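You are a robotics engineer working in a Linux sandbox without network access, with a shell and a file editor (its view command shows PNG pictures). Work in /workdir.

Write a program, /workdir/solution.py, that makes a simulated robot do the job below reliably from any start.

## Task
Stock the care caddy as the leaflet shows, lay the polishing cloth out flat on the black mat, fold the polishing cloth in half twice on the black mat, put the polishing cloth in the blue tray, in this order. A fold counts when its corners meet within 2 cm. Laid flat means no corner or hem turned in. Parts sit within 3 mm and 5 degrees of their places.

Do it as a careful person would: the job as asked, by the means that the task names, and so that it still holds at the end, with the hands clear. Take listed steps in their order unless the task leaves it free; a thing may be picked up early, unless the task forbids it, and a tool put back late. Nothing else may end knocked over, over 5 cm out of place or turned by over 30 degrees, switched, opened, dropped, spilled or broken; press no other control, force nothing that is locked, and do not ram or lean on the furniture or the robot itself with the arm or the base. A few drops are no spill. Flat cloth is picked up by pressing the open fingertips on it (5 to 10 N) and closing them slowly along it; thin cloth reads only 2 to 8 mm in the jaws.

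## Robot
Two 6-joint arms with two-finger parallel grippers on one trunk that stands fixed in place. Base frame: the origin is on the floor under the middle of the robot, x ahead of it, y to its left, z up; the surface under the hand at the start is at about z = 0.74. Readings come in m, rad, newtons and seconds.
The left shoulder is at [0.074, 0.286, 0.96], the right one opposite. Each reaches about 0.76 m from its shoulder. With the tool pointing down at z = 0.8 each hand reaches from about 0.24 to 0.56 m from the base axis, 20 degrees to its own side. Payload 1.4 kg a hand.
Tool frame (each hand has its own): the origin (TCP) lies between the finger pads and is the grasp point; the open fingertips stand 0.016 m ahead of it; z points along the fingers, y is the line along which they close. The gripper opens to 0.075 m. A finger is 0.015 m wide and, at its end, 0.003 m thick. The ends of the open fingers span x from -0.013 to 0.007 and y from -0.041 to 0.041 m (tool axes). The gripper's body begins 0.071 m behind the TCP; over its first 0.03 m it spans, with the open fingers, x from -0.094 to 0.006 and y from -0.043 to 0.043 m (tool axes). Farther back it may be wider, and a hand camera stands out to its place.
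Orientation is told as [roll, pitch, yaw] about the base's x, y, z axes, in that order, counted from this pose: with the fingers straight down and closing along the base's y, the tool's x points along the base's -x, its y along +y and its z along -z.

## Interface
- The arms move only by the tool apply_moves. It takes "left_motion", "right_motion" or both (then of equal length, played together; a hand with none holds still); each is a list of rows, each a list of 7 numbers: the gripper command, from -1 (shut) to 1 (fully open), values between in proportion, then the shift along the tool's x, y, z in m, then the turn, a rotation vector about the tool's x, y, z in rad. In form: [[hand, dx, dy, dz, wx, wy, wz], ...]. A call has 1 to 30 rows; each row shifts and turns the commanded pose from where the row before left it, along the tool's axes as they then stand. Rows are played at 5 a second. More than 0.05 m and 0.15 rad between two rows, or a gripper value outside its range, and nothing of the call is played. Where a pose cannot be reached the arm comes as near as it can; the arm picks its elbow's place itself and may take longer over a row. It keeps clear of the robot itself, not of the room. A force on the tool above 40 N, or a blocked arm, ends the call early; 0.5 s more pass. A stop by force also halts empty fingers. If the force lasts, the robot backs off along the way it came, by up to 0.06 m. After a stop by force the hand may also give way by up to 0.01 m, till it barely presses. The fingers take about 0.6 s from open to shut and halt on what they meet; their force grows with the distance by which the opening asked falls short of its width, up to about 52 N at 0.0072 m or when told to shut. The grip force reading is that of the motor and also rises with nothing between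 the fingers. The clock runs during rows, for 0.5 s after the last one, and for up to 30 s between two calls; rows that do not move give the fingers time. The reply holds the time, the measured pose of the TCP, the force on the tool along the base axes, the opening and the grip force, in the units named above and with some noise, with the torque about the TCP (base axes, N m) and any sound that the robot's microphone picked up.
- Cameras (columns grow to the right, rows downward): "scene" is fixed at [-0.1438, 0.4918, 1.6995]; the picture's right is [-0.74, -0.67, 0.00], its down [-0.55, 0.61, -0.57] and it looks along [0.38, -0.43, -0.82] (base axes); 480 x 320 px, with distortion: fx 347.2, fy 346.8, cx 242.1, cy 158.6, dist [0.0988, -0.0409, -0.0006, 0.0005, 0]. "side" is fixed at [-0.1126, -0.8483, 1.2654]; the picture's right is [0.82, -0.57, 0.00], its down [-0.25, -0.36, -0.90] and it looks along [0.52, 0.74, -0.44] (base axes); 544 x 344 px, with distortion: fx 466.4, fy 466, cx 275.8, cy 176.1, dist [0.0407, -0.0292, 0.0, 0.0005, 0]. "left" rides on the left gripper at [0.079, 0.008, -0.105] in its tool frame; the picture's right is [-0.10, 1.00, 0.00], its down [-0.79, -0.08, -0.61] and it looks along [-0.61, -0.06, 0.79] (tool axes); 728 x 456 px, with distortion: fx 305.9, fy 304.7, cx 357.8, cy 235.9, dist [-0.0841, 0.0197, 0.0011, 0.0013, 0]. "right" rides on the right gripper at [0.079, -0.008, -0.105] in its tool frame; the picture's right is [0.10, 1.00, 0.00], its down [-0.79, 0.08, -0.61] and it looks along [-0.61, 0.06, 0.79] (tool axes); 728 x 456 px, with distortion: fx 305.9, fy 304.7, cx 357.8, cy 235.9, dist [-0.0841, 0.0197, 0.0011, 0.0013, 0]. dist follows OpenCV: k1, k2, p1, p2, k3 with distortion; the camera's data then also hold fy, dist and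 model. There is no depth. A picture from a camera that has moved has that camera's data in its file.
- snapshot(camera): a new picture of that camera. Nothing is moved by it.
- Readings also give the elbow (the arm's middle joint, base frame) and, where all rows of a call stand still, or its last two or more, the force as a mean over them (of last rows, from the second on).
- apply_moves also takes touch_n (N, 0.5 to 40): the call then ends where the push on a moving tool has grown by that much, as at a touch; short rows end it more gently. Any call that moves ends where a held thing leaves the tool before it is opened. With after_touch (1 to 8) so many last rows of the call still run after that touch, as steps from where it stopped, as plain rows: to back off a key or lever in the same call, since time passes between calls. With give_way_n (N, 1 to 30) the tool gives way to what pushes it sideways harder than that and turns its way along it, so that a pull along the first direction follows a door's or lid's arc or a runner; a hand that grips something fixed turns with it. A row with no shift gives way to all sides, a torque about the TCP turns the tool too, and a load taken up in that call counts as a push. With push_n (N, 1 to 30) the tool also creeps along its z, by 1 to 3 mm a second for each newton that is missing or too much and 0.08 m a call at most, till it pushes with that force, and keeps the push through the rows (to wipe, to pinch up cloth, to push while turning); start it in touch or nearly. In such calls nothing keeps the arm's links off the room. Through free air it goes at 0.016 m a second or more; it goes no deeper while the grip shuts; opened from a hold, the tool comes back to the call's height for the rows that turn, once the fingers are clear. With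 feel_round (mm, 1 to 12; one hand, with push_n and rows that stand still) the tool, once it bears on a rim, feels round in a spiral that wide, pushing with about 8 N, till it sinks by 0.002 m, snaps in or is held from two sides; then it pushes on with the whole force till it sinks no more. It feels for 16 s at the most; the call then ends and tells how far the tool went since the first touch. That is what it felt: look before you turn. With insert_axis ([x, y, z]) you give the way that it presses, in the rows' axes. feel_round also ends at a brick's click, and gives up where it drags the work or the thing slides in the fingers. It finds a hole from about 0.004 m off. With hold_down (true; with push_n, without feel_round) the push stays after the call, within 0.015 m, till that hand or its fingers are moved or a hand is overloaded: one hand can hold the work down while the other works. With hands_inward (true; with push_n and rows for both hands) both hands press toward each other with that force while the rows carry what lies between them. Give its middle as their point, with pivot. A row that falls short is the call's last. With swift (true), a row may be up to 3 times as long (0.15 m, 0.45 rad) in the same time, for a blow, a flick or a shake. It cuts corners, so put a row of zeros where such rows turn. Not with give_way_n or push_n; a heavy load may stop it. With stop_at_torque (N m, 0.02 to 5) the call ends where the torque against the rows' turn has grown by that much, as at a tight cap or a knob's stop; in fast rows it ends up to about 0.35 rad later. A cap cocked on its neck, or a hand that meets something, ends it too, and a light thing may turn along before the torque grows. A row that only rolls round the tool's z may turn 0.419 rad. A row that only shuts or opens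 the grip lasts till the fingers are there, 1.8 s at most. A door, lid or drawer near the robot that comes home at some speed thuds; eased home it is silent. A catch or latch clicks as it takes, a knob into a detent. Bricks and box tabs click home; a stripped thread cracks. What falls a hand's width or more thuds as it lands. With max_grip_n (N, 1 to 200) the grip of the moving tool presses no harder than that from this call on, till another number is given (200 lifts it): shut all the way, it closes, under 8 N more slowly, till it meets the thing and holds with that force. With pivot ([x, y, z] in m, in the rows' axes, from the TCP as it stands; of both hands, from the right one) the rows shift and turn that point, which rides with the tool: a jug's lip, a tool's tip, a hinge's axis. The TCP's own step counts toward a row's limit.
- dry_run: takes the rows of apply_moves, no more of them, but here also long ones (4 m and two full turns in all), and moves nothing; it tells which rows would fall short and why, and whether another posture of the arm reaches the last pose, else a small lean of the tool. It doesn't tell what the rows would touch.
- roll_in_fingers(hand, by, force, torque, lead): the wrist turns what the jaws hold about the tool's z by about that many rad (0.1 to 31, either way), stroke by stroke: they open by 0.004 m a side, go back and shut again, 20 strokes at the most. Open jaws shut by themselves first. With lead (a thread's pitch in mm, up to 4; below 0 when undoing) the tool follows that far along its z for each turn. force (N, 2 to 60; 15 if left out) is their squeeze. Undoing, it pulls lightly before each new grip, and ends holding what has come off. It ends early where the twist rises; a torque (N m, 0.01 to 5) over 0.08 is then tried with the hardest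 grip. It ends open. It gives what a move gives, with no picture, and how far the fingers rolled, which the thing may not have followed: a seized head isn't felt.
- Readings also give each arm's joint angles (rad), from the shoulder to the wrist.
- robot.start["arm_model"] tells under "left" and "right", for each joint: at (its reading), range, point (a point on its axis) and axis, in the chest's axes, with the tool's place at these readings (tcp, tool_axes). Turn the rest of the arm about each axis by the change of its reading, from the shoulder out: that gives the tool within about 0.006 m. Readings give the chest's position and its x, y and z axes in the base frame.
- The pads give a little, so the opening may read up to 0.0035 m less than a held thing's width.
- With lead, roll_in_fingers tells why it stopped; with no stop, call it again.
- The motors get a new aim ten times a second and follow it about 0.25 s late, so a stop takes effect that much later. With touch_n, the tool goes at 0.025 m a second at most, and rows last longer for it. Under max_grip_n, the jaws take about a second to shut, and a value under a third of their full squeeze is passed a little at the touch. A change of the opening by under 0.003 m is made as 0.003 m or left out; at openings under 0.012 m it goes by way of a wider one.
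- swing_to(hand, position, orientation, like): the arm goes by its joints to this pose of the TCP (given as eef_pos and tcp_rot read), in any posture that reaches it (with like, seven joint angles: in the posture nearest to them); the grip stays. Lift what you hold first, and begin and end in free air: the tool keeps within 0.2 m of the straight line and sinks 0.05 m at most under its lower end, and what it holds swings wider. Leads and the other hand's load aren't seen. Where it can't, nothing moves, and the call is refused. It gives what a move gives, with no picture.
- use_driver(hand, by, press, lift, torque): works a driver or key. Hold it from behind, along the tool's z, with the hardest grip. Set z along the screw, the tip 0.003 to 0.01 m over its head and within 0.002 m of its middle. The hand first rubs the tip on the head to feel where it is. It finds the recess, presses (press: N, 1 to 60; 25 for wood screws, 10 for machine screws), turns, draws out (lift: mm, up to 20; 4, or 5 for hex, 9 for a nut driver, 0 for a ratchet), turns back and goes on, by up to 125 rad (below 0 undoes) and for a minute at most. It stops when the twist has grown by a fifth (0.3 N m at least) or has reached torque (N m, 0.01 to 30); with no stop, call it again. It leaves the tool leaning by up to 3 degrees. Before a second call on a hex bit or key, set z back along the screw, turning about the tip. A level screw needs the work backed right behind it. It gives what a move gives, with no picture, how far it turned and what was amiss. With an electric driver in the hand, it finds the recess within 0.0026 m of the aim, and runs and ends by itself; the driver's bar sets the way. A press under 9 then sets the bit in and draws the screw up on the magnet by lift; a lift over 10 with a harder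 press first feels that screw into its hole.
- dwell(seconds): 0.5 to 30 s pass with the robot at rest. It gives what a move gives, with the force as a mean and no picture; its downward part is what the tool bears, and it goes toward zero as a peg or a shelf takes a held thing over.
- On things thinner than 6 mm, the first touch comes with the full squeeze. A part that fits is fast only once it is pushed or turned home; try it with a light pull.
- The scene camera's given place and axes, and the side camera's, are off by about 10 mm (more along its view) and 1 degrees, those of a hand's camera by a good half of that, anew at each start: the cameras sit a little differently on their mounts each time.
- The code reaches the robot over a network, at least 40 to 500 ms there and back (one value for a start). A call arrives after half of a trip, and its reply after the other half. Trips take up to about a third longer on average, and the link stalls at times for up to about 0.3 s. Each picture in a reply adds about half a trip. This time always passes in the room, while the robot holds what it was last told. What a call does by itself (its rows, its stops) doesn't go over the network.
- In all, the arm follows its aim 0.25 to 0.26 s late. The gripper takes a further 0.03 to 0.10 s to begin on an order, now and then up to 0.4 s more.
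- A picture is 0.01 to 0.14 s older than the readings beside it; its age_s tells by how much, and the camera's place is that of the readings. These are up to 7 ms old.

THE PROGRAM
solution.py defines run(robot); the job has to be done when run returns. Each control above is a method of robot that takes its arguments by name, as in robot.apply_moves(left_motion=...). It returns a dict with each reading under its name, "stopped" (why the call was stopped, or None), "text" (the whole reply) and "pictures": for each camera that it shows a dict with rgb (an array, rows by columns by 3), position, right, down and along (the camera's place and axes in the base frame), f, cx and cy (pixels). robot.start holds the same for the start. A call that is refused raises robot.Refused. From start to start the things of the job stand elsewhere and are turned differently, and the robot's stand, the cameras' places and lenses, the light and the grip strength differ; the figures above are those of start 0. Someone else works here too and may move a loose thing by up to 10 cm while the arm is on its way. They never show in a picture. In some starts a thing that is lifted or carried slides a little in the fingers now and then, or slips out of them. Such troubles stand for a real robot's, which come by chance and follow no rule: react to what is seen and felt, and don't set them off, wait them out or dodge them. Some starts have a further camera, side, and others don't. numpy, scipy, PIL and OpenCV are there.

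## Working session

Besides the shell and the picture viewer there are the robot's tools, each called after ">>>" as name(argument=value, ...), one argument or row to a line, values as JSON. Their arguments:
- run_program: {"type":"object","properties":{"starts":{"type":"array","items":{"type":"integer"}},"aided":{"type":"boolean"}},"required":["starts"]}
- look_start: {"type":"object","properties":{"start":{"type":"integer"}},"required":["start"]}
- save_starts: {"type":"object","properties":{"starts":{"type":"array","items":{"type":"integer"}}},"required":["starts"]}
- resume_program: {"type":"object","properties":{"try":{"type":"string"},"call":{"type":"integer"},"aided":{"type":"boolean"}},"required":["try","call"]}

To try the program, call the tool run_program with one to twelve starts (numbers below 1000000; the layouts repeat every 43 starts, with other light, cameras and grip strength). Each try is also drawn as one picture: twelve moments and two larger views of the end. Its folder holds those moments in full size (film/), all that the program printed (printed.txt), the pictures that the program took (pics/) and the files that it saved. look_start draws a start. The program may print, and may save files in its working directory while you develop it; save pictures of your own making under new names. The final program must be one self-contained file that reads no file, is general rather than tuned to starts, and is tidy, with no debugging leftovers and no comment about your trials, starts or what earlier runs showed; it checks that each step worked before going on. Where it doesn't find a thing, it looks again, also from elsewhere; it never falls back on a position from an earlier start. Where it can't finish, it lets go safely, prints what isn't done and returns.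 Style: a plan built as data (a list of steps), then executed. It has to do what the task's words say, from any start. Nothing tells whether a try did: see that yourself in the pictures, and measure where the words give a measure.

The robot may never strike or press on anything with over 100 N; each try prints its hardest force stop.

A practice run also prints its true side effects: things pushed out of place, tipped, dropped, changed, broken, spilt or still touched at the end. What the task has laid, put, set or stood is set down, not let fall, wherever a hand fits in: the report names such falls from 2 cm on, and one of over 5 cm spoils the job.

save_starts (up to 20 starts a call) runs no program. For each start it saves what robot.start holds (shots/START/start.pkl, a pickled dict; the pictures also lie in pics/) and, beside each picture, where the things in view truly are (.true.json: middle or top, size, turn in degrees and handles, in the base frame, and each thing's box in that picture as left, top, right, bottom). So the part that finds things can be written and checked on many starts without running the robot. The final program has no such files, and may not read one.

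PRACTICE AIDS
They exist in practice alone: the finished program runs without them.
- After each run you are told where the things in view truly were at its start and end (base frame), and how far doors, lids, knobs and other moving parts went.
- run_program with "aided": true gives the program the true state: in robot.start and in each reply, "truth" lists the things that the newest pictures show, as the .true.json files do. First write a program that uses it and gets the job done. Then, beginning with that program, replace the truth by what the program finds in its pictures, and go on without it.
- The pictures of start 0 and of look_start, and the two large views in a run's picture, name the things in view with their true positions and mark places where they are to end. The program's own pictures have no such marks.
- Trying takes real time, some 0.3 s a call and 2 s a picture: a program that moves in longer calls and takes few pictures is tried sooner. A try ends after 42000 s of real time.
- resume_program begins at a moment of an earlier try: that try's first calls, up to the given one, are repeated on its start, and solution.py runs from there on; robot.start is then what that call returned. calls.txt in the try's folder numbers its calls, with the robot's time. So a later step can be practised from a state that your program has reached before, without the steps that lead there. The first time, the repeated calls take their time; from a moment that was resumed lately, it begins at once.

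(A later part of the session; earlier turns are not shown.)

```bash
cd /workdir && cat src/k_spreading.py
```

```text
class Spreading(ClothHands):
    """Laying the cloth out flat: hanging it up and laying it down till it is open, then seeing to its corners."""

    SIDE_LENGTH, HANG = 0.283, 0.265
    CORNER_HANDS = ("right", "right", "left", "left")

    def __init__(self, cell):
        super().__init__(cell)
        self.luck = np.random.default_rng(0)
        self.spent, self.tried, self.areas, self.passed = [], [], [], set()

    def best_place(self):
        """Where on the mat the middle of the open cloth is easiest to reach."""
        return np.clip([0.42, 0.0, MAT_Z], self.middle - [0.028, 0.02, 0], self.middle + [0.028, 0.02, 0])

    def doubtful(self, quad):
        """The corners that may be turned in."""
        return [i for i in np.argsort(-quad.blunt) if quad.missing[i] > 0.018 or i not in self.passed and max(quad.blunt[i], 0.6 * quad.missing[i]) > 0.0055]

    def is_flat(self):
        quad = self.quad
        return (self.seen.area > 0.078 and self.on_mat() and not self.doubtful(quad) and quad.sides.min() > 0.274 and quad.dent < 0.009
                and abs(quad.yaw) < 0.25 and apart(quad.middle, self.best_place()) < 0.05)

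    def grasp(self, tip):
        return Grasp(self.on_ground(tip.point + self.DEPTH * tip.inward), tip.inward, tip.point)

    def aim(self, side, tip):
        """How far a close picture shows a tip of the cloth from where it was seen."""
        cloth = self.close_up(side, tip)
        if np.min(np.linalg.norm((cloth.outline - tip)[:, :2], axis=1), initial=1) > 0.022:
            raise Hindered("the cloth is not where it was seen")
        return min([(near.point - tip) * [1, 1, 0] for near in cloth.tips() if apart(near.point, tip) < 0.025], key=np.linalg.norm, default=0.0)

    def take(self, team):
        """Pinches with each hand, and once more with one that missed."""
        self.hover({track.side: track.poses[0] for track in team}, self.WIDTH)
        for deeper in (0.0, 0.008):
            held = self.pinch({track.side: shifted(track.poses[0], self.aim(track.side, track.grasp.tip) + deeper * track.grasp.inward)
                               for track in team})
            team = [track for track in team if track.side not in held]
            if not team:
                return
            self.cell.move({track.side: self.cell.above(track.side, track.poses[0], 0.065) for track in team},
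                           {track.side: grip_for(self.WIDTH) for track in team}, rest=2)
        raise Hindered("the cloth did not come up in the fingers")

    def stretch(self):
        """Draws the hands apart till the cloth is taut between them; returns their distance."""
        def spread():
            return apart(self.cell.tips("left"), self.cell.tips("right"))

        asked = spread()
        while asked < 0.44 and all(self.holds(side) for side in SIDES):
            stopped = self.cell.shift({side: [0, hand.sign * 0.012, 0] for side, hand in self.hands.items()}, speed=0.1)
            asked += 0.024
            pull = (self.hands["right"].force[1] - self.hands["left"].force[1]) / 2
            if stopped or (asked - spread() > 0.015 and pull > 2.3) or asked - spread() > 0.035:
                return spread() - 0.006 - 0.002 * max(pull - 2, 0)
        return spread()

    @staticmethod
    def descent(start, end, hang):
        """Points from which a hanging cloth lands with its tail at start, and is drawn out and dragged on to end."""
        along, length = unit((end - start) * [1, 1, 0]), apart(start, end)
        profile = [(0.0, 1.08), (0.04, 0.92), (0.2, 0.76), (0.55, 0.5), (0.88, 0.25), (1.04, 0.13)]
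        points = [at_height(start + min(run * hang, length - 0.03) * along, MAT_Z + rise * hang) for run, rise in profile]
        return points + [at_height(end - 0.008 * along, MAT_Z + 0.018), end]

    def laying(self, side, width, way):
        """One hand's stations as both lay down a cloth held this wide, away from the robot (way 1) or toward it."""
        end = self.best_place() + [0.125 * way, self.hands[side].sign * width / 2, 0.001]
        start = np.array([max(self.middle[0] - 0.26, 0.215) if way > 0 else self.middle[0] + 0.2, *end[1:]])
        return [(point, 1.0) for point in self.descent(start, end, self.HANG)]

    def hanging_teams(self, pair, width):
        """Teams that take the cloth by a left and a right place, turn it square and lay it down as it trails."""
        edge, low = pair[0].point - pair[1].point, (pair[0].point + pair[1].point) / 2
        swing = wrap(math.pi / 2 - heading(edge))
        options = [self.options(side, grasp.point, heading(grasp.inward))[:9] for side, grasp in zip(SIDES, pair)]
        trailing = np.cross(unit(edge), self.seen.middle - low)[2]
        teams = []
        for way in (1, -1) if abs(swing) < 2.1 else ():
            tracks = {}
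            for side, grasp, choices in zip(SIDES, pair, options):
                sign, laying = self.hands[side].sign, self.laying(side, width, way)
                top = np.array([min(laying[0][0][0], 0.55), self.best_place()[1], 1.07])
                stations = [(at_height(low + share * (top - low), low[2] + share ** 0.6 * (top[2] - low[2]))
                             + sign * (0.5 - 0.04 * share) * rot(share * swing * UP) @ edge, share) for share in (0.15, 0.4, 0.7, 1.0)]
                askew = wrap(heading(grasp.inward) - heading(-sign * edge))
                tracks[side] = [self.track(side, grasp, option, stations + laying, swing + np.clip(askew, -1, 1) - askew) for option in choices]
            teams += [(cost + 0.3 * abs(swing) + np.clip(-60 * way * trailing, 0, 3), team) for cost, team in self.teams(tracks)]
        return teams

    def hang(self, first, second, width):
        """Takes the cloth up taut between both hands, and lays it down on the mat."""
        cell = self.cell
        team = self.pick([team for pair in ((first, second), (second, first)) for team in self.hanging_teams(pair, width) if team[0] < 3.5])
        yield
        self.take(team)
        self.carry({track.side: track.poses[1:5] for track in team}, 0.2)
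        width, way = self.stretch(), np.sign(team[0].poses[-1][0, 3] - self.middle[0])
        poses = {track.side: self.along(track.side, self.laying(track.side, width, way), heading(track.poses[0][:3, 1]) - math.pi / 2 + track.turn, 0, 0)
                 for track in team}
        if None in poses.values() or not cell.can(poses, 0.0):
            poses = {track.side: track.poses[5:] for track in team}
        self.carry(poses, 0.15)
        self.spent = [cell.tips(side) for side in SIDES]
        self.let_go({track.side: track.inward() for track in team})

    def drape(self, grasp, hang=0.37):
        """Hangs the cloth from one place and draws it out across the mat."""
        teams = []
        for side in SIDES:
            options, tracks = self.options(side, grasp.point, heading(grasp.inward))[:4], []
            for direction in np.radians([-90, -115, -70, 90, 115, 70]):
                along, turn = level(direction), wrap(direction + math.pi - heading(grasp.inward))
                end = self.middle + 0.004 * UP + 0.4 * hang * along + [np.clip(0.41 - self.middle[0], -0.05, 0.05), 0, 0]
                descent = self.descent(end - 1.2 * hang * along, end, hang)
                tail = np.array([at_height(point, MAT_Z + 0.01) for point in descent[:3]])
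                snags = sum(thing.distance(tail).min() < 0.03 for thing in self.cell.room.things.values())
                stations = [(at_height(grasp.point + share * (descent[0] - grasp.point), grasp.point[2] + share ** 0.5 * hang), share)
                            for share in (0.1, 0.35, 0.65)] + [(point, 1.0) for point in descent]
                tracks += [self.track(side, grasp, (cost + (1.1 - part) * abs(turn) + snags + abs(along[0]) / 2, yaw, lean), stations, part * turn)
                           for cost, yaw, lean in options for part in (1.0, 0.5)]
            teams += self.teams({side: tracks})
        track, = self.pick(teams)
        yield
        self.take([track])
        self.carry({track.side: track.poses[1:]}, 0.2)
        self.spent = []
        self.let_go({track.side: track.inward()})

    def beside(self, tip):
        """A grasp some way along the longer straight edge that runs from a tip, or None if it has no such edge."""
        run, way = max((self.seen.straight_run(tip.index, way), way) for way in (-1, 1))
        index = tip.index + way * min(run - 12, 110)
        inward = np.cross(UP, unit(self.seen.at(index + 10) - self.seen.at(index - 10)))
        return Grasp(self.on_ground(self.seen.at(index) + 0.016 * inward), unit(inward + tip.inward), tip.point) if run > 70 else None

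    def liftings(self):
        """Ways to take the cloth up and lay it down again, as (promise, action, its grasps)."""
        cloth = self.seen
        tips = cloth.tips()
        stuck = len(self.areas) > 3 and max(self.areas[-3:]) < min(max(self.areas[:-3]) + 0.003, 0.06)
        rim = [Tip(cloth.at(i), np.cross(UP, unit(cloth.at(i + 15) - cloth.at(i - 15))), i, 0.03) for i in range(0, len(cloth.outline), 90)]
        heaped = self.cell.ground(cloth.middle) < MAT_Z
        found = [((0.6 if stuck else 0.1) * tip.chance * (0.1 if heaped and tip.inward[0] < -0.1 else 1), self.drape, [self.grasp(tip)])
                 for tip in tips + rim]
        for first, second in () if heaped else itertools.combinations(tips, 2):
            length = apart(first.point, second.point)
            if 0.15 < length <= 0.31:
                found.append((cloth.hem_chance(first, second), self.hang, [self.grasp(first), self.grasp(second), 0.24]))
            for end, corner in ((first, second), (second, first)) if length > 0.29 and cloth.area < 0.06 else ():
                if self.beside(corner):
                    found.append((0.4 * corner.chance, self.hang, [self.grasp(end), self.beside(corner), 0.3]))
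        return found

    def freshness(self, grasps):
        """Less than 1 for places at which the cloth was last held, or could not be taken."""
        used = [sum(apart(grasp.point, point) < 0.05 for point in self.spent) for grasp in grasps if isinstance(grasp, Grasp)]
        return 0.8 ** sum(used) * 0.3 ** min(used)

    def pull_corners(self, ends):
        """Presses each hand on a corner and draws it out; ends tells where each lies, its way inward and where it belongs."""
        def team_for(tips, inset=0.018):
            return self.pick(self.teams({side: self.strokes(side, at_height(tips[side] + inset * inward, MAT_Z), at_height(goal + inset * inward, MAT_Z))
                                         for side, (_, inward, goal) in ends.items()}), 0.0)

        self.hover({track.side: track.poses[0] for track in team_for({side: end[0] for side, end in ends.items()})}, 0.05, 0.08)
        self.slide(team_for({side: self.tip_in(self.close_up(side, tip), tip, -inward) for side, (tip, inward, _) in ends.items()}))

    def tauten(self, quad):
        """Draws out both diagonals, and with that moves the cloth toward its best place."""
        off = self.best_place() - quad.middle
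        middle, yaw = quad.middle + off * min(1.0, 0.04 / np.linalg.norm(off)), quad.yaw - np.clip(quad.yaw, -0.2, 0.2)
        outwards = level(yaw + np.radians([-135, -45, 45, 135]))
        goals, tips = middle + (self.SIDE_LENGTH / math.sqrt(2) + 0.006) * outwards, quad.corners
        for diagonal in sorted([(0, 2), (1, 3)], key=lambda pair: apart(*quad.corners[list(pair)])):
            self.pull_corners({self.CORNER_HANDS[i]: (tips[i], -outwards[i], goals[i]) for i in diagonal})
            tips = middle + (quad.corners - quad.middle) @ rot((quad.yaw - yaw) * UP)

    def inspect(self, side, corner, inward):
        """A corner's tip and how blunt it is, as seen from over the cloth, from where one that only stands up looks whole."""
        spot = corner + 0.075 * inward
        poses = [with_tips_at(spot, tool_axes(yaw, lean)) for _, yaw, lean in self.options(side, spot, heading(inward) + math.pi / 2) if level(yaw) @ inward < 0.3]
        track, = self.pick(self.teams({side: [Track(side, Grasp(spot, inward), 0.0, [pose]) for pose in poses]}), OPEN_WIDTH)
        self.hover({side: track.poses[0]}, OPEN_WIDTH, 0.075)
        cloth = self.close_up(side, corner)
        tip = self.tip_in(cloth, corner + 0.01 * inward, -inward, 0.05)
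        edge = cloth.outline[np.linalg.norm(cloth.outline - tip, axis=1) < 0.05]
        say('   blunt', round(1000 * cloth.bluntness(tip, inward), 1))
        return at_height(edge[(edge - tip) @ inward < 0.005].mean(axis=0), MAT_Z), cloth.bluntness(tip, inward)

    def skim(self, side, start, end, inward, rise):
        """Feels for the cloth at start, and passes the shut fingertips to end this high above it."""
        cell, hand = self.cell, self.hands[side]
        track, = self.pick(self.teams({side: self.strokes(side, start, end, heading(inward) + math.pi / 2)}), 0.0)
        self.hover({side: track.poses[0]}, 0.0, 0.035)
        self.touch({side: track.poses[0]}, 3.0)
        height = hand.pose[2, 3] + rise
        cell.shift({side: (rise + 0.003) * UP})
        for share in [0.0] + [1 / 7] * 7:
            cell.shift({side: share * (end - start) + 0.8 * (height - hand.pose[2, 3]) * UP}, speed=0.08)
        self.lift_off([side])

    def turn_out(self, quad, i):
        """Looks closely at a corner, and brushes it open if it is turned over."""
        side, corner, inward = self.CORNER_HANDS[i], at_height(quad.corners[i], MAT_Z), quad.inwards[i]
        for rise in (0.003, 0.0015, None):
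            tip, blunt = self.inspect(side, corner, inward)
            if blunt < 0.0065 and quad.missing[i] < 0.018 or blunt < 0.005:
                return self.passed.add(i)
            if rise:
                self.skim(side, tip + (max(blunt, quad.missing[i]) + 0.022) * inward, tip - (quad.missing[i] + 0.022) * inward, inward, rise)

    def scrape(self, quad, side):
        """Draws one side of the cloth out over the mat's edge and back, which strips out whatever is tucked under it."""
        ends = [i for i in range(4) if self.CORNER_HANDS[i] == side]
        out, hem = np.array([0.0, self.hands[side].sign, 0.0]), quad.corners[ends].mean(axis=0)
        tucked = np.clip(max(1.5 * quad.missing[ends].max(), self.SIDE_LENGTH - quad.sides[1::2].min()), 0.025, 0.06)
        run = MAT_HALF[1] - np.min((quad.corners[ends] - self.middle) @ out) + tucked + 0.012
        self.drag([side], hem - max(tucked + 0.025, run + (hem - self.middle) @ out - MAT_HALF[1] + 0.012) * out, run * out)
        self.drag([other_side(side)], 2 * quad.middle - hem + (run + 0.03) * out, -(run + (quad.middle - self.middle) @ out) * out)

    def remedies(self, quad):
        """What may be done for a nearly flat cloth without lifting it, best first."""
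        if self.seen.area < 0.062 or quad.fill < 0.86 or quad.missing.max() > 0.04 or abs(quad.yaw) > 0.4:
            return []
        turned = self.doubtful(quad)
        sides = sorted(SIDES, key=lambda side: -sum(quad.blunt[i] for i in range(4) if self.CORNER_HANDS[i] == side))
        narrow = quad.sides[1::2].min() < 0.268 and quad.size[0] > 0.265 or quad.dent > 0.009 and quad.sides.min() > 0.268
        hems = [(self.scrape, side) for side in sides if narrow]
        if self.seen.area < 0.072 or quad.sides.min() < 0.24:
            return hems
        corners = [(self.turn_out, i) for i in turned] + [(self.scrape, self.CORNER_HANDS[i]) for i in turned]
        first = corners + [(self.tauten,)] if quad.sides.min() > 0.265 else [(self.tauten,)] + corners
        return first + hems + first

    def dress(self):
        """Does the next of these that has not been tried since the cloth was laid; false if none is left."""
        remedies = self.remedies(self.quad)
        for place, remedy in enumerate(remedies):
            if self.tried.count(remedy) < remedies[:place + 1].count(remedy):
                self.tried.append(remedy)
                say('  act', remedy[0].__name__, remedy[1:])
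                remedy[0](self.quad, *remedy[1:])
                return True
        return False

    def lift(self):
        """Takes the cloth up and lays it down again, in the most promising way that the hands can go."""
        self.areas.append(self.seen.area)
        chosen = sorted(((promise * self.freshness(grasps) * self.luck.uniform(0.8, 1.2), action, grasps)
                         for promise, action, grasps in self.liftings()), key=lambda choice: -choice[0])
        for promise, action, grasps in chosen[:14]:
            moves = action(*grasps)
            try:
                next(moves)
            except Hindered:
                say('  no plan', action.__name__, round(promise, 2)); continue
            say('  act', action.__name__, round(promise, 2), [label(g) for g in grasps])
            self.spent += [grasp.point for grasp in grasps[:2]]
            self.tried, self.passed = [], set()
            return next(moves, None)
        raise Trouble("the polishing cloth lies where the hands cannot take it")

    def spread(self):
        if not self.dress():
            self.lift()
```

```bash
cd /workdir && cat dev/x_p.py && cat dev/x_dev.py && cat dev/hooks.py
```

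```text
def page(point, inward, roll, lean=0.0):
    across = np.cross(UP, inward); yaw = heading(across) if across[0] > 0 else heading(-across)
    return with_tips_at(point, rot(np.multiply.outer(-np.asarray(roll), across)) @ tool_axes(yaw, lean))
def watch(h, side, name, B, o=None):
    t = _STATE['tag']; tag('st ' + name); h.cell.look(side); tag(t); k = corners(); o = h.cell.tips(side) if o is None else o
    say('   ST', name, *[f'{i}:' + I(B @ (k[i] - o)) for i in range(4)], 'w', I([h.hands[s].width for s in SIDES]))
def p1(h, e=1, W=70, W2=48, F=10.0, inset=10, roll=60, lean=10, depth=13, Wi=38, aside=0, stop=0, slack=0.12, r2=0.98, wipe=35, zend=14, zin=0.5, high=1.0, twist=0, lead=0, short=17):
    cell, quad, R = h.cell, h.quad, math.radians; side = 'left' if e > 0 else 'right'; eye = side
    W, W2, inset, depth, Wi, aside = [v/1000 for v in (W, W2, inset, depth, Wi, aside)]; roll, lean = R(roll), R(lean)
    ends = [at_height(quad.corners[i].mean(axis=0), MAT_Z) for i in ([2, 3], [0, 1])][::e]; inward = unit(ends[1] - ends[0]); ahead = level(quad.yaw); B = np.array([ahead, inward, UP])
    point = ends[0] + inset*inward
    pose = with_tips_at(point, tool_axes(heading(inward), h.on_table(side, point, [heading(inward)], W)[0]))
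    h.hover({side: pose}, W, 0.09)
    right, left, out = h.reaches(h.close_up(side, quad.middle, 0.2), point, inward); say('   aim', I([right, left, out]))
    point = point + (left - right)/2*np.cross(UP, inward) + (inset - out)*inward + aside*ahead; pose = with_tips_at(point, pose[:3, :3]); hem = point - inset*inward
    h.press({side: pose}, F); z0 = cell.tips(side)[2]
    cell.set_grips({side: grip_for(W2)}, round((W - W2)/0.007)); watch(h, eye, 'hump', B, hem)
    cell.move({side: [raised(pose, 0.012), raised(pose, 0.045)]}, speed=0.1)
    n = math.sin(roll)*UP + math.cos(roll)*inward
    def at(d, z): return page(hem + d*inward + z*UP + (Wi/2 + 0.003)*n, inward, roll, lean)
    cell.travel({side: at(-0.03, 0.04)}, {side: Wi}); cell.move({side: at(-0.02, zin/1000 + 0.002)}, speed=0.12, rest=1); cell.rig.trim([side])
    watch(h, eye, 'before', B, hem); say('   z0', I(z0 - MAT_Z), 'top', I(TR()['top_z'] - MAT_Z), 'F', h.hands[side].force)
    cell.move({side: at(depth, zin/1000)}, speed=0.06, rest=1); say('   in', I(B @ (cell.tips(side) - tips_of(at(depth, zin/1000)))), 'F', h.hands[side].force)
    pass
    cell.set_grips({side: -1.0}, 6); watch(h, eye, 'shut', B, hem)
    if stop == 1 or not h.holds(side): return
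    mid = at_height(hem + 0.139*inward, MAT_Z + 0.005); L = 0.139 - depth
    last = mid + (0.139 - short/1000)*inward + (zend/1000 - 0.005)*UP
    rolls = np.radians(np.arange(-60, 41, 5)); final = rolls[np.argmax(cell.room_at(side, page(last + 0.01*UP, inward, rolls, lean), 0.02) > 0.003)]; say('   final roll', round(math.degrees(final)))
    def arc(t):
        t = R(t); r = L*(1 - slack*math.sin(2*t)**2) if t < math.pi/2 else L*(1 - (1 - r2)*math.sin(t)**0.3)
        p = mid + r*(high*math.sin(t)*UP - math.cos(t)*inward); want = min(roll, math.pi/2 - t - R(lead)*math.sin(t))
        rolls = want + np.radians(np.arange(0, 120, 5)); ps = page(p, inward, rolls, lean) @ nudge([0, 0, 0, 0, 0, -e*R(twist)*math.sin(t)**0.5])
        i = np.argmax(cell.room_at(side, ps, 0.01) > 0.003); _STATE.setdefault('rolls', []).append(round(math.degrees(rolls[i]))); return ps[i]
    h.carry({side: [arc(t) for t in (20, 35, 50)]}, 0.1); watch(h, eye, 'up', B)
    h.carry({side: [arc(t) for t in (65, 80, 95)]}, 0.1); watch(h, eye, 'top', B)
    h.carry({side: [arc(t) for t in (110, 125, 140, 152)]}, 0.1); watch(h, eye, 'down', B)
    h.carry({side: [arc(163), page(last, inward, final, lean)]}, 0.08); watch(h, eye, 'placed', B); say('   rolls', _STATE.pop('rolls'))
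    cell.set_grips({side: grip_for(0.016)}, 3); cell.shift({side: wipe/1000*inward}, speed=0.06); h.lift_off([side])
def p2(h, e=1, side='left', W=42, edge=7, F=10.0, lean=10, aside=0, high=0.6, lead=35, short=17, zend=11, op=44, wipe=70, zs=8, stop=0, slack=0.12, more=()):
    cell, quad, R = h.cell, h.quad, math.radians
    W, edge, aside = [v/1000 for v in (W, edge, aside)]; lean = R(lean)
    ends = [at_height(quad.corners[i].mean(axis=0), MAT_Z) for i in ([2, 3], [0, 1])][::e]; inward = unit(ends[1] - ends[0]); ahead = level(quad.yaw); B = np.array([ahead, inward, UP])
    inset = edge + W/2; point = ends[0] + inset*inward; pose = page(point, inward, 0.0, lean)
    h.hover({side: pose}, W, 0.09)
    right, left, out = h.reaches(h.close_up(side, quad.middle, 0.2), point, inward); say('   aim', I([right, left, out]))
    point = point + (left - right)/2*np.cross(UP, inward) + (inset - out)*inward + aside*ahead; pose = with_tips_at(point, pose[:3, :3]); hem = point - (inset - 0.005)*inward
    watch(h, side, 'aim', B, hem)
    h.press({side: pose}, F); watch(h, side, 'press', B, hem)
    hand = h.hands[side]; g0 = hand.goal
    cell.rig.play({side: [(shifted(g0, (W - w)/2*inward*0.5), grip_for(w)) for w in np.linspace(W, 0.006, 6)[1:]] + [(shifted(g0, W/4*inward), -1.0)]})
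    cell.move({side: raised(shifted(pose, W/4*inward), 0.015)}, {side: -1.0}, speed=0.1, persist=True); watch(h, side, 'shut', B)
    if stop == 1 or not h.holds(side): return
    mid = at_height(hem + 0.139*inward, MAT_Z + 0.005); L = 0.139 - 0.02
    last = mid + (0.139 - short/1000)*inward + (zend/1000 - 0.005)*UP
    def fit(p, want):
        rolls = want + np.radians(np.arange(0, 120, 5)); ps = page(p, inward, rolls, lean)
        i = np.argmax(cell.room_at(side, ps, 0.01) > 0.003); _STATE.setdefault('rolls', []).append(round(math.degrees(rolls[i]))); return ps[i]
    def arc(t):
        t = R(t); r = L*(1 - slack*math.sin(2*t)**2) if t < math.pi/2 else L
        return fit(mid + r*(high*math.sin(t)*UP - math.cos(t)*inward), min(0, math.pi/2 - t - R(lead))*min(1, (math.pi - t)*1.5))
    h.carry({side: [arc(t) for t in (35, 50, 65, 80, 95)]}, 0.1); watch(h, side, 'top', B)
    h.carry({side: [arc(t) for t in (110, 125, 140, 152, 163)] + [fit(last, 0.0)]}, 0.1); watch(h, side, 'placed', B); say('   rolls', _STATE.pop('rolls'))
    cell.set_grips({side: grip_for(op/1000)}, 5); watch(h, side, 'open', B, last)
    cell.shift({side: (zs - zend)/1000*UP}); cell.shift({side: wipe/1000*inward}, speed=0.05); watch(h, side, 'wiped', B, last); h.lift_off([side])

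I = lambda v: str((np.array(v)*1000).round().astype(int).tolist()).replace(' ', '')
def corners(): return np.array(TR()['own_corners'])
def label(g):
    if not isinstance(g, Grasp) or not TR(): return g if not isinstance(g, Grasp) else '?'
    d = np.linalg.norm((corners() - g.tip)[:, :2], axis=1); return f"{np.argmin(d)}{'' if np.sort(d)[1] > 0.035 else '+'}" if d.min() < 0.022 else '-'
def short_trace(): return ' | '.join(l.strip()[-70:] for l in traceback.format_exc().splitlines() if ('File' in l and 'solution' in l) or 'Error' in l)[-500:]
def state(h, t):
    if h.quad is None: return
    k = corners(); D = np.linalg.norm(k[:, None]-k[None], axis=2); f, q = h.seen, h.quad; more = ''
    if f.area > 0.06 or t[0] != 'S':
        ids = [int(np.argmin(np.linalg.norm(k-p, axis=1))) for p in q.corners]
        more = f"sides {I(q.sides)} fill {q.fill:.3f} dent {I(q.dent)} yaw {math.degrees(q.yaw):.0f} "
        if t[0] == 'S': more += f"off {I((q.middle-h.best_place())[:2])} miss {I(q.missing)} blunt {I(q.blunt)} true {I([(k[i]-p)@w for i, p, w in zip(ids, q.corners, q.inwards)])} z {I(k[ids, 2]-0.744)}"
        else: more += f"box {I(q.box)} mat {int(h.on_mat())} " + (f"at {I(k - np.r_[k.mean(0)[:2], MAT_Z])} MAX {D.max()*1000:.0f} xy {np.linalg.norm((k[:, None]-k[None])[..., :2], axis=2).max()*1000:.0f}" if D.max() < 0.12 else "MEET " + str({f'{i}{j}': int(D[i, j]*1000) for i in range(4) for j in range(i) if D[i, j] < 0.12}).replace(' ', '').replace("'", '') + f" z {I(k[:, 2] - MAT_Z)}")
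        if t[0] == 'T': more += f" tray {I(np.abs(h.in_tray_axes(f.outline)).max(0))} mid {I(h.in_tray_axes(f.middle))} top {TR()['top_z']}"
    say('STATE', t, f"open {TR()['lies_open']} area {f.area:.4f}", more); checkpoint(h.cell, h)
def checkpoint(c, h=None):
    os.makedirs('ck', exist_ok=True)
    st = {k: v for k, v in c.rig.robot.start.items() if k != 'pictures'}
    if not os.path.exists('ck/start.pkl'): pickle.dump(dict(st, pictures={s: c.rig.robot.start['pictures'][s] for s in SIDES}), open('ck/start.pkl', 'wb'))
    more = dict(things={n: (type(t).__name__, t.__dict__) for n, t in c.room.things.items()}, tray=c.tray.place, caddy=c.caddy.place)
    k = _STATE['stocking']; more['loose'] = [p.name for p in k.loose]; more['poses'] = {p.name: v for p, v in k.poses.items()}
    pickle.dump(dict(hands={s: {k: v for k, v in h.__dict__.items() if k != 'arm'} for s, h in c.hands.items()}, errors={s: a.errors for s, a in c.arms.items()},
                     sightings=pickle.dumps([]), mat=c.mat.place, truth=dict(_STATE['truth']), calls=_STATE['calls'], **more), open(f"ck/{_STATE['calls']}.pkl", 'wb'))
def parts_by_truth(c):
    for p in PARTS:
        if TR(p.name): c.room.things[p.name] = p.post(standing(at_height(TR(p.name)['centre'], TR(p.name)['foot_top_z'][0])))
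_KINDS = {'lay the': 'S', 'find the polishing': 'S', 'fold the polishing cloth in half again': 'G', 'fold the': 'F', 'put the': 'T'}
def kind(step): return next((v for k, v in _KINDS.items() if step.name.startswith(k)), None)
def begin(step):
    _STATE['n'] = _STATE.get('n', -1) + (kind(step) is not None); _STATE['label'] = f"{kind(step)}{_STATE['n']}" if kind(step) else ''
    tag(('over ' if step.name.startswith('find the pol') else 'do ') + _STATE['label'] if kind(step) else 'survey' if step.name.startswith('find') else 'stock')
def tag(t): _STATE['tag'] = 'over ' + _STATE['label'] if t == 'over' else t
def after(step):
    if kind(step) and TR(): state(_STATE['cloth'], _STATE['label'])
    elif not kind(step) and _STATE['cell'].caddy is not None: checkpoint(_STATE['cell'])
_WORDS = next((l.split()[1:] for l in open('/workdir/dev/resume.txt') if l.strip() and l.split()[0] == os.path.basename(os.getcwd())[:3]), [])
def first_step(plan):
    c, h, k = _STATE['cell'], plan[6].actions[0][1].__self__, plan[1].put_down.__self__; _STATE.update(cloth=h, stocking=k)
    if _WORDS == ['cloth']:
        tag('survey'); c.survey(); parts_by_truth(c); return 6
    if not _WORDS: return 0
    d = pickle.load(open(f'/workdir/runs/{_WORDS[0]}/ck/{_WORDS[1]}.pkl', 'rb'))
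    for s in SIDES: 'probe' in _WORDS[2] or c.hands[s].__dict__.update(d['hands'][s]); c.arms[s].errors = d['errors'][s]
    c.mat, c.tray, c.caddy = Mat(d['mat']), Tray(d['tray']), Caddy(d['caddy']); _STATE['truth'] = d['truth']; _STATE['calls'] = d['calls']
    for n, (cls, x) in d['things'].items(): t = globals()[cls].__new__(globals()[cls]); t.__dict__.update(x); c.room.things[n] = t
    if 'loose' in d: k.loose = [p for p in PARTS if p.name in d['loose']]; k.poses = {p: d['poses'][p.name] for p in PARTS if p.name in d['poses']}
    def look(t='S'): _STATE['label'] = t + 'r'; tag('over'); h.find_in_tray() if t == 'T' else h.find(); state(h, t + 'r'); tag('do')
    def upto(n): del plan[n:]
    for n in ' '.join(_WORDS[2:]).split(';'):
        try: result = eval(n, dict(globals(), c=c, h=h, k=k, look=look, plan=plan, upto=upto))
        except Exception: say('ERROR', short_trace()); result = None
    return result if type(result) is int else len(plan)
def probe(h, places):
    c = h.cell; x, y, _ = h.middle
    c.travel({side: c.stance(side, [max(x - 0.06, 0.27), y + hand.sign * 0.21, 1.06], -hand.sign * 0.9) for side, hand in h.hands.items()}, dict.fromkeys(SIDES, OPEN_WIDTH), rest=1)
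    class Done(Exception): pass
    def stop(poses, *a): raise Done(str({s: (round(math.degrees(heading(p[:3, 1]))) - 90, round(math.degrees(math.acos(-p[2, 2])))) for s, p in poses.items()}))
    h.hover = stop
    for dx, dy, yaw in places:
        q = h.quad = Quad.__new__(Quad); q.yaw = math.radians(yaw); q.middle = h.best_place() + [dx, dy, 0.003]
        q.corners = q.middle + 0.2 * level(q.yaw + np.radians([-135, -45, 45, 135]))
        try: h.fold_once()
        except Done as e: say('ok', dx, dy, yaw, e)
        except Hindered as e: say('no', dx, dy, yaw)
def spans(h, track, point):
    """true distances from a point to the corners on its right and on its left, upper layer first"""
    k = corners(); o = k - point; inw = track.grasp.inward; aside = o @ np.cross(UP, inw); near = o @ inw < (0.2 if _STATE['label'][0] == 'G' else 0.09)
    return [sorted((round(1000*math.hypot(*o[i, :2])), i) for i in range(4) if near[i] and s*aside[i] > 0) for s in (-1, 1)]
def brief(x): return ' '.join('/'.join(f'{d}({i})' for d, i in sorted(side, key=lambda t: t[1])) for side in x)
def aimed(h, track, right, left, out):
    if TR(): say('   aim', track.side[0], I([right, left, np.nan_to_num(out)]), 'true from aim', brief(spans(h, track, tips_of(track.poses[0]))))
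    _STATE['was'] = _STATE['tag'] if not _STATE['tag'].startswith('st') else _STATE['was']; tag('st ' + _STATE['label'] + track.side[0])
def pinched(h, track, right, left, off):
    tips = h.cell.tips(track.side); tag(_STATE['was']) if track.side == 'right' or _STATE['label'][0] == 'G' else None
    say('   GOT', track.side[0], I([right, left]), f'off {off*1000:.1f} w {h.hands[track.side].width*1000:.1f} tips {((tips - tips_of(track.poses[0])) @ np.cross(UP, track.grasp.inward))*1000:.1f}',
        *(['true', brief(spans(h, track, tips)), 'z', I(corners()[:, 2] - MAT_Z)] if TR() else []))
def stage(h, side, name):
    if not TR(): return
    t = _STATE['tag']; tag('st ' + name); h.cell.look(side); tag(t); k = corners(); o = h.cell.tips(side)
    say('   ST', name, *[f'{i}:' + I(k[i] - o) for i in range(4)], 'w', I([h.hands[s].width for s in SIDES]))
_run = run
def run(robot):
    robot = Spy(robot)
    if len(_WORDS) > 1: robot.start = pickle.load(open(f'/workdir/runs/{_WORDS[0]}/ck/start.pkl', 'rb'))
    try: _run(robot)
    except Exception: say('CRASH', short_trace())
    say('END')

# ---------------- development hooks ----------------
import pickle, time, os, sys, traceback
np.set_printoptions(precision=3, suppress=True, linewidth=200)
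_LOG = open('log.txt', 'w')
_STATE = dict(calls=0, truth={}, t0=time.time(), shots=0, t=0, label='G', was='')
def say(*a):
    print(f"[{_STATE['calls']} t{_STATE['t']} r{time.time()-_STATE['t0']:.0f}]", *a, file=_LOG, flush=True)
def TR(name='polishing cloth'):
    return _STATE['truth'].get(name)
class Spy:
    def __init__(self, robot):
        self._r = robot; self.start = robot.start; self.Refused = robot.Refused
        _STATE['truth'].update({t['name']: t for t in robot.start.get('truth', [])})
    def __getattr__(self, name):
        f = getattr(self._r, name)
        def call(**kw):
            r = f(**kw); _STATE['calls'] += 1; _STATE['t'] = r.get('t', _STATE['t'])
            _STATE['truth'].update({t['name']: t for t in r.get('truth', [])})
            odd = {k: v for k, v in r.items() if k not in ('text', 'truth', 'pictures', 't', 'taken') and not k.startswith(('left_', 'right_', 'chest')) and 'joints allow' not in k and k != 'stops so far' and v is not None}
            if odd and name != 'dry_run': say('   note', name, {k: v for k, v in kw.items() if 'motion' not in k}, str(odd)[:330])
            if name == 'dry_run' and 'short' in r['text']: print(_STATE['calls'], 'DRY', {k: v for k, v in odd.items()}, file=_CALLS, flush=True)
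            return r
        return call
    def __getstate__(self): return dict(start=self.start)
    def __setstate__(self, d): self.__dict__.update(d); self._r = None
_look = Cell.look
def _spy_look(self, side, *a, **k):
    v = _look(self, side, *a, **k); _STATE['shots'] += 1
    os.makedirs('views', exist_ok=True)
    v.name = f"{_STATE['calls']:03d}_{side}"
    d = {k: x for k, x in v.__dict__.items() if k not in ('images', 'hidden', 'rgb')}
    d['png'] = cv2.imencode('.png', v.rgb)[1]; d['hid'] = np.packbits(v.hidden); d['truth'] = dict(_STATE['truth']); d['tag'] = _STATE.get('tag')
    d['tools'] = {s: self.pose(s) for s in SIDES}; d['widths'] = {s: self.hands[s].width for s in SIDES}; d['mat'] = None if self.mat is None else self.mat.place
    pickle.dump(d, open(f'views/{v.name}.pkl', 'wb'))
    return v
Cell.look = _spy_look
def tag(t): _STATE['tag'] = t
_CALLS = open('calls.log', 'w')
_take = Rig.take
def _spy_take(self, reply):
    r = _take(self, reply); c = _STATE.get('cell')
    if c: print(_STATE['calls'], _STATE['t'], sys._getframe(2).f_code.co_name, *[f"{s[0]} tips {((c.tips(s) - MAT_Z*UP)*1000).round().astype(int).tolist()} aim {((h.aim - h.pose)[:3, 3]*1000).round().astype(int).tolist()} F {h.force.round(1).tolist()} w {h.width*1000:.1f} tilt {c.pose(s)[2, 1]*1000:.0f} |".replace(', ', ',') for s, h in self.hands.items()], file=_CALLS, flush=True)
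    return r
Rig.take = _spy_take
_cell = Cell.__init__
def _spy_cell(self, robot): _cell(self, robot); _STATE['cell'] = self
Cell.__init__ = _spy_cell
```

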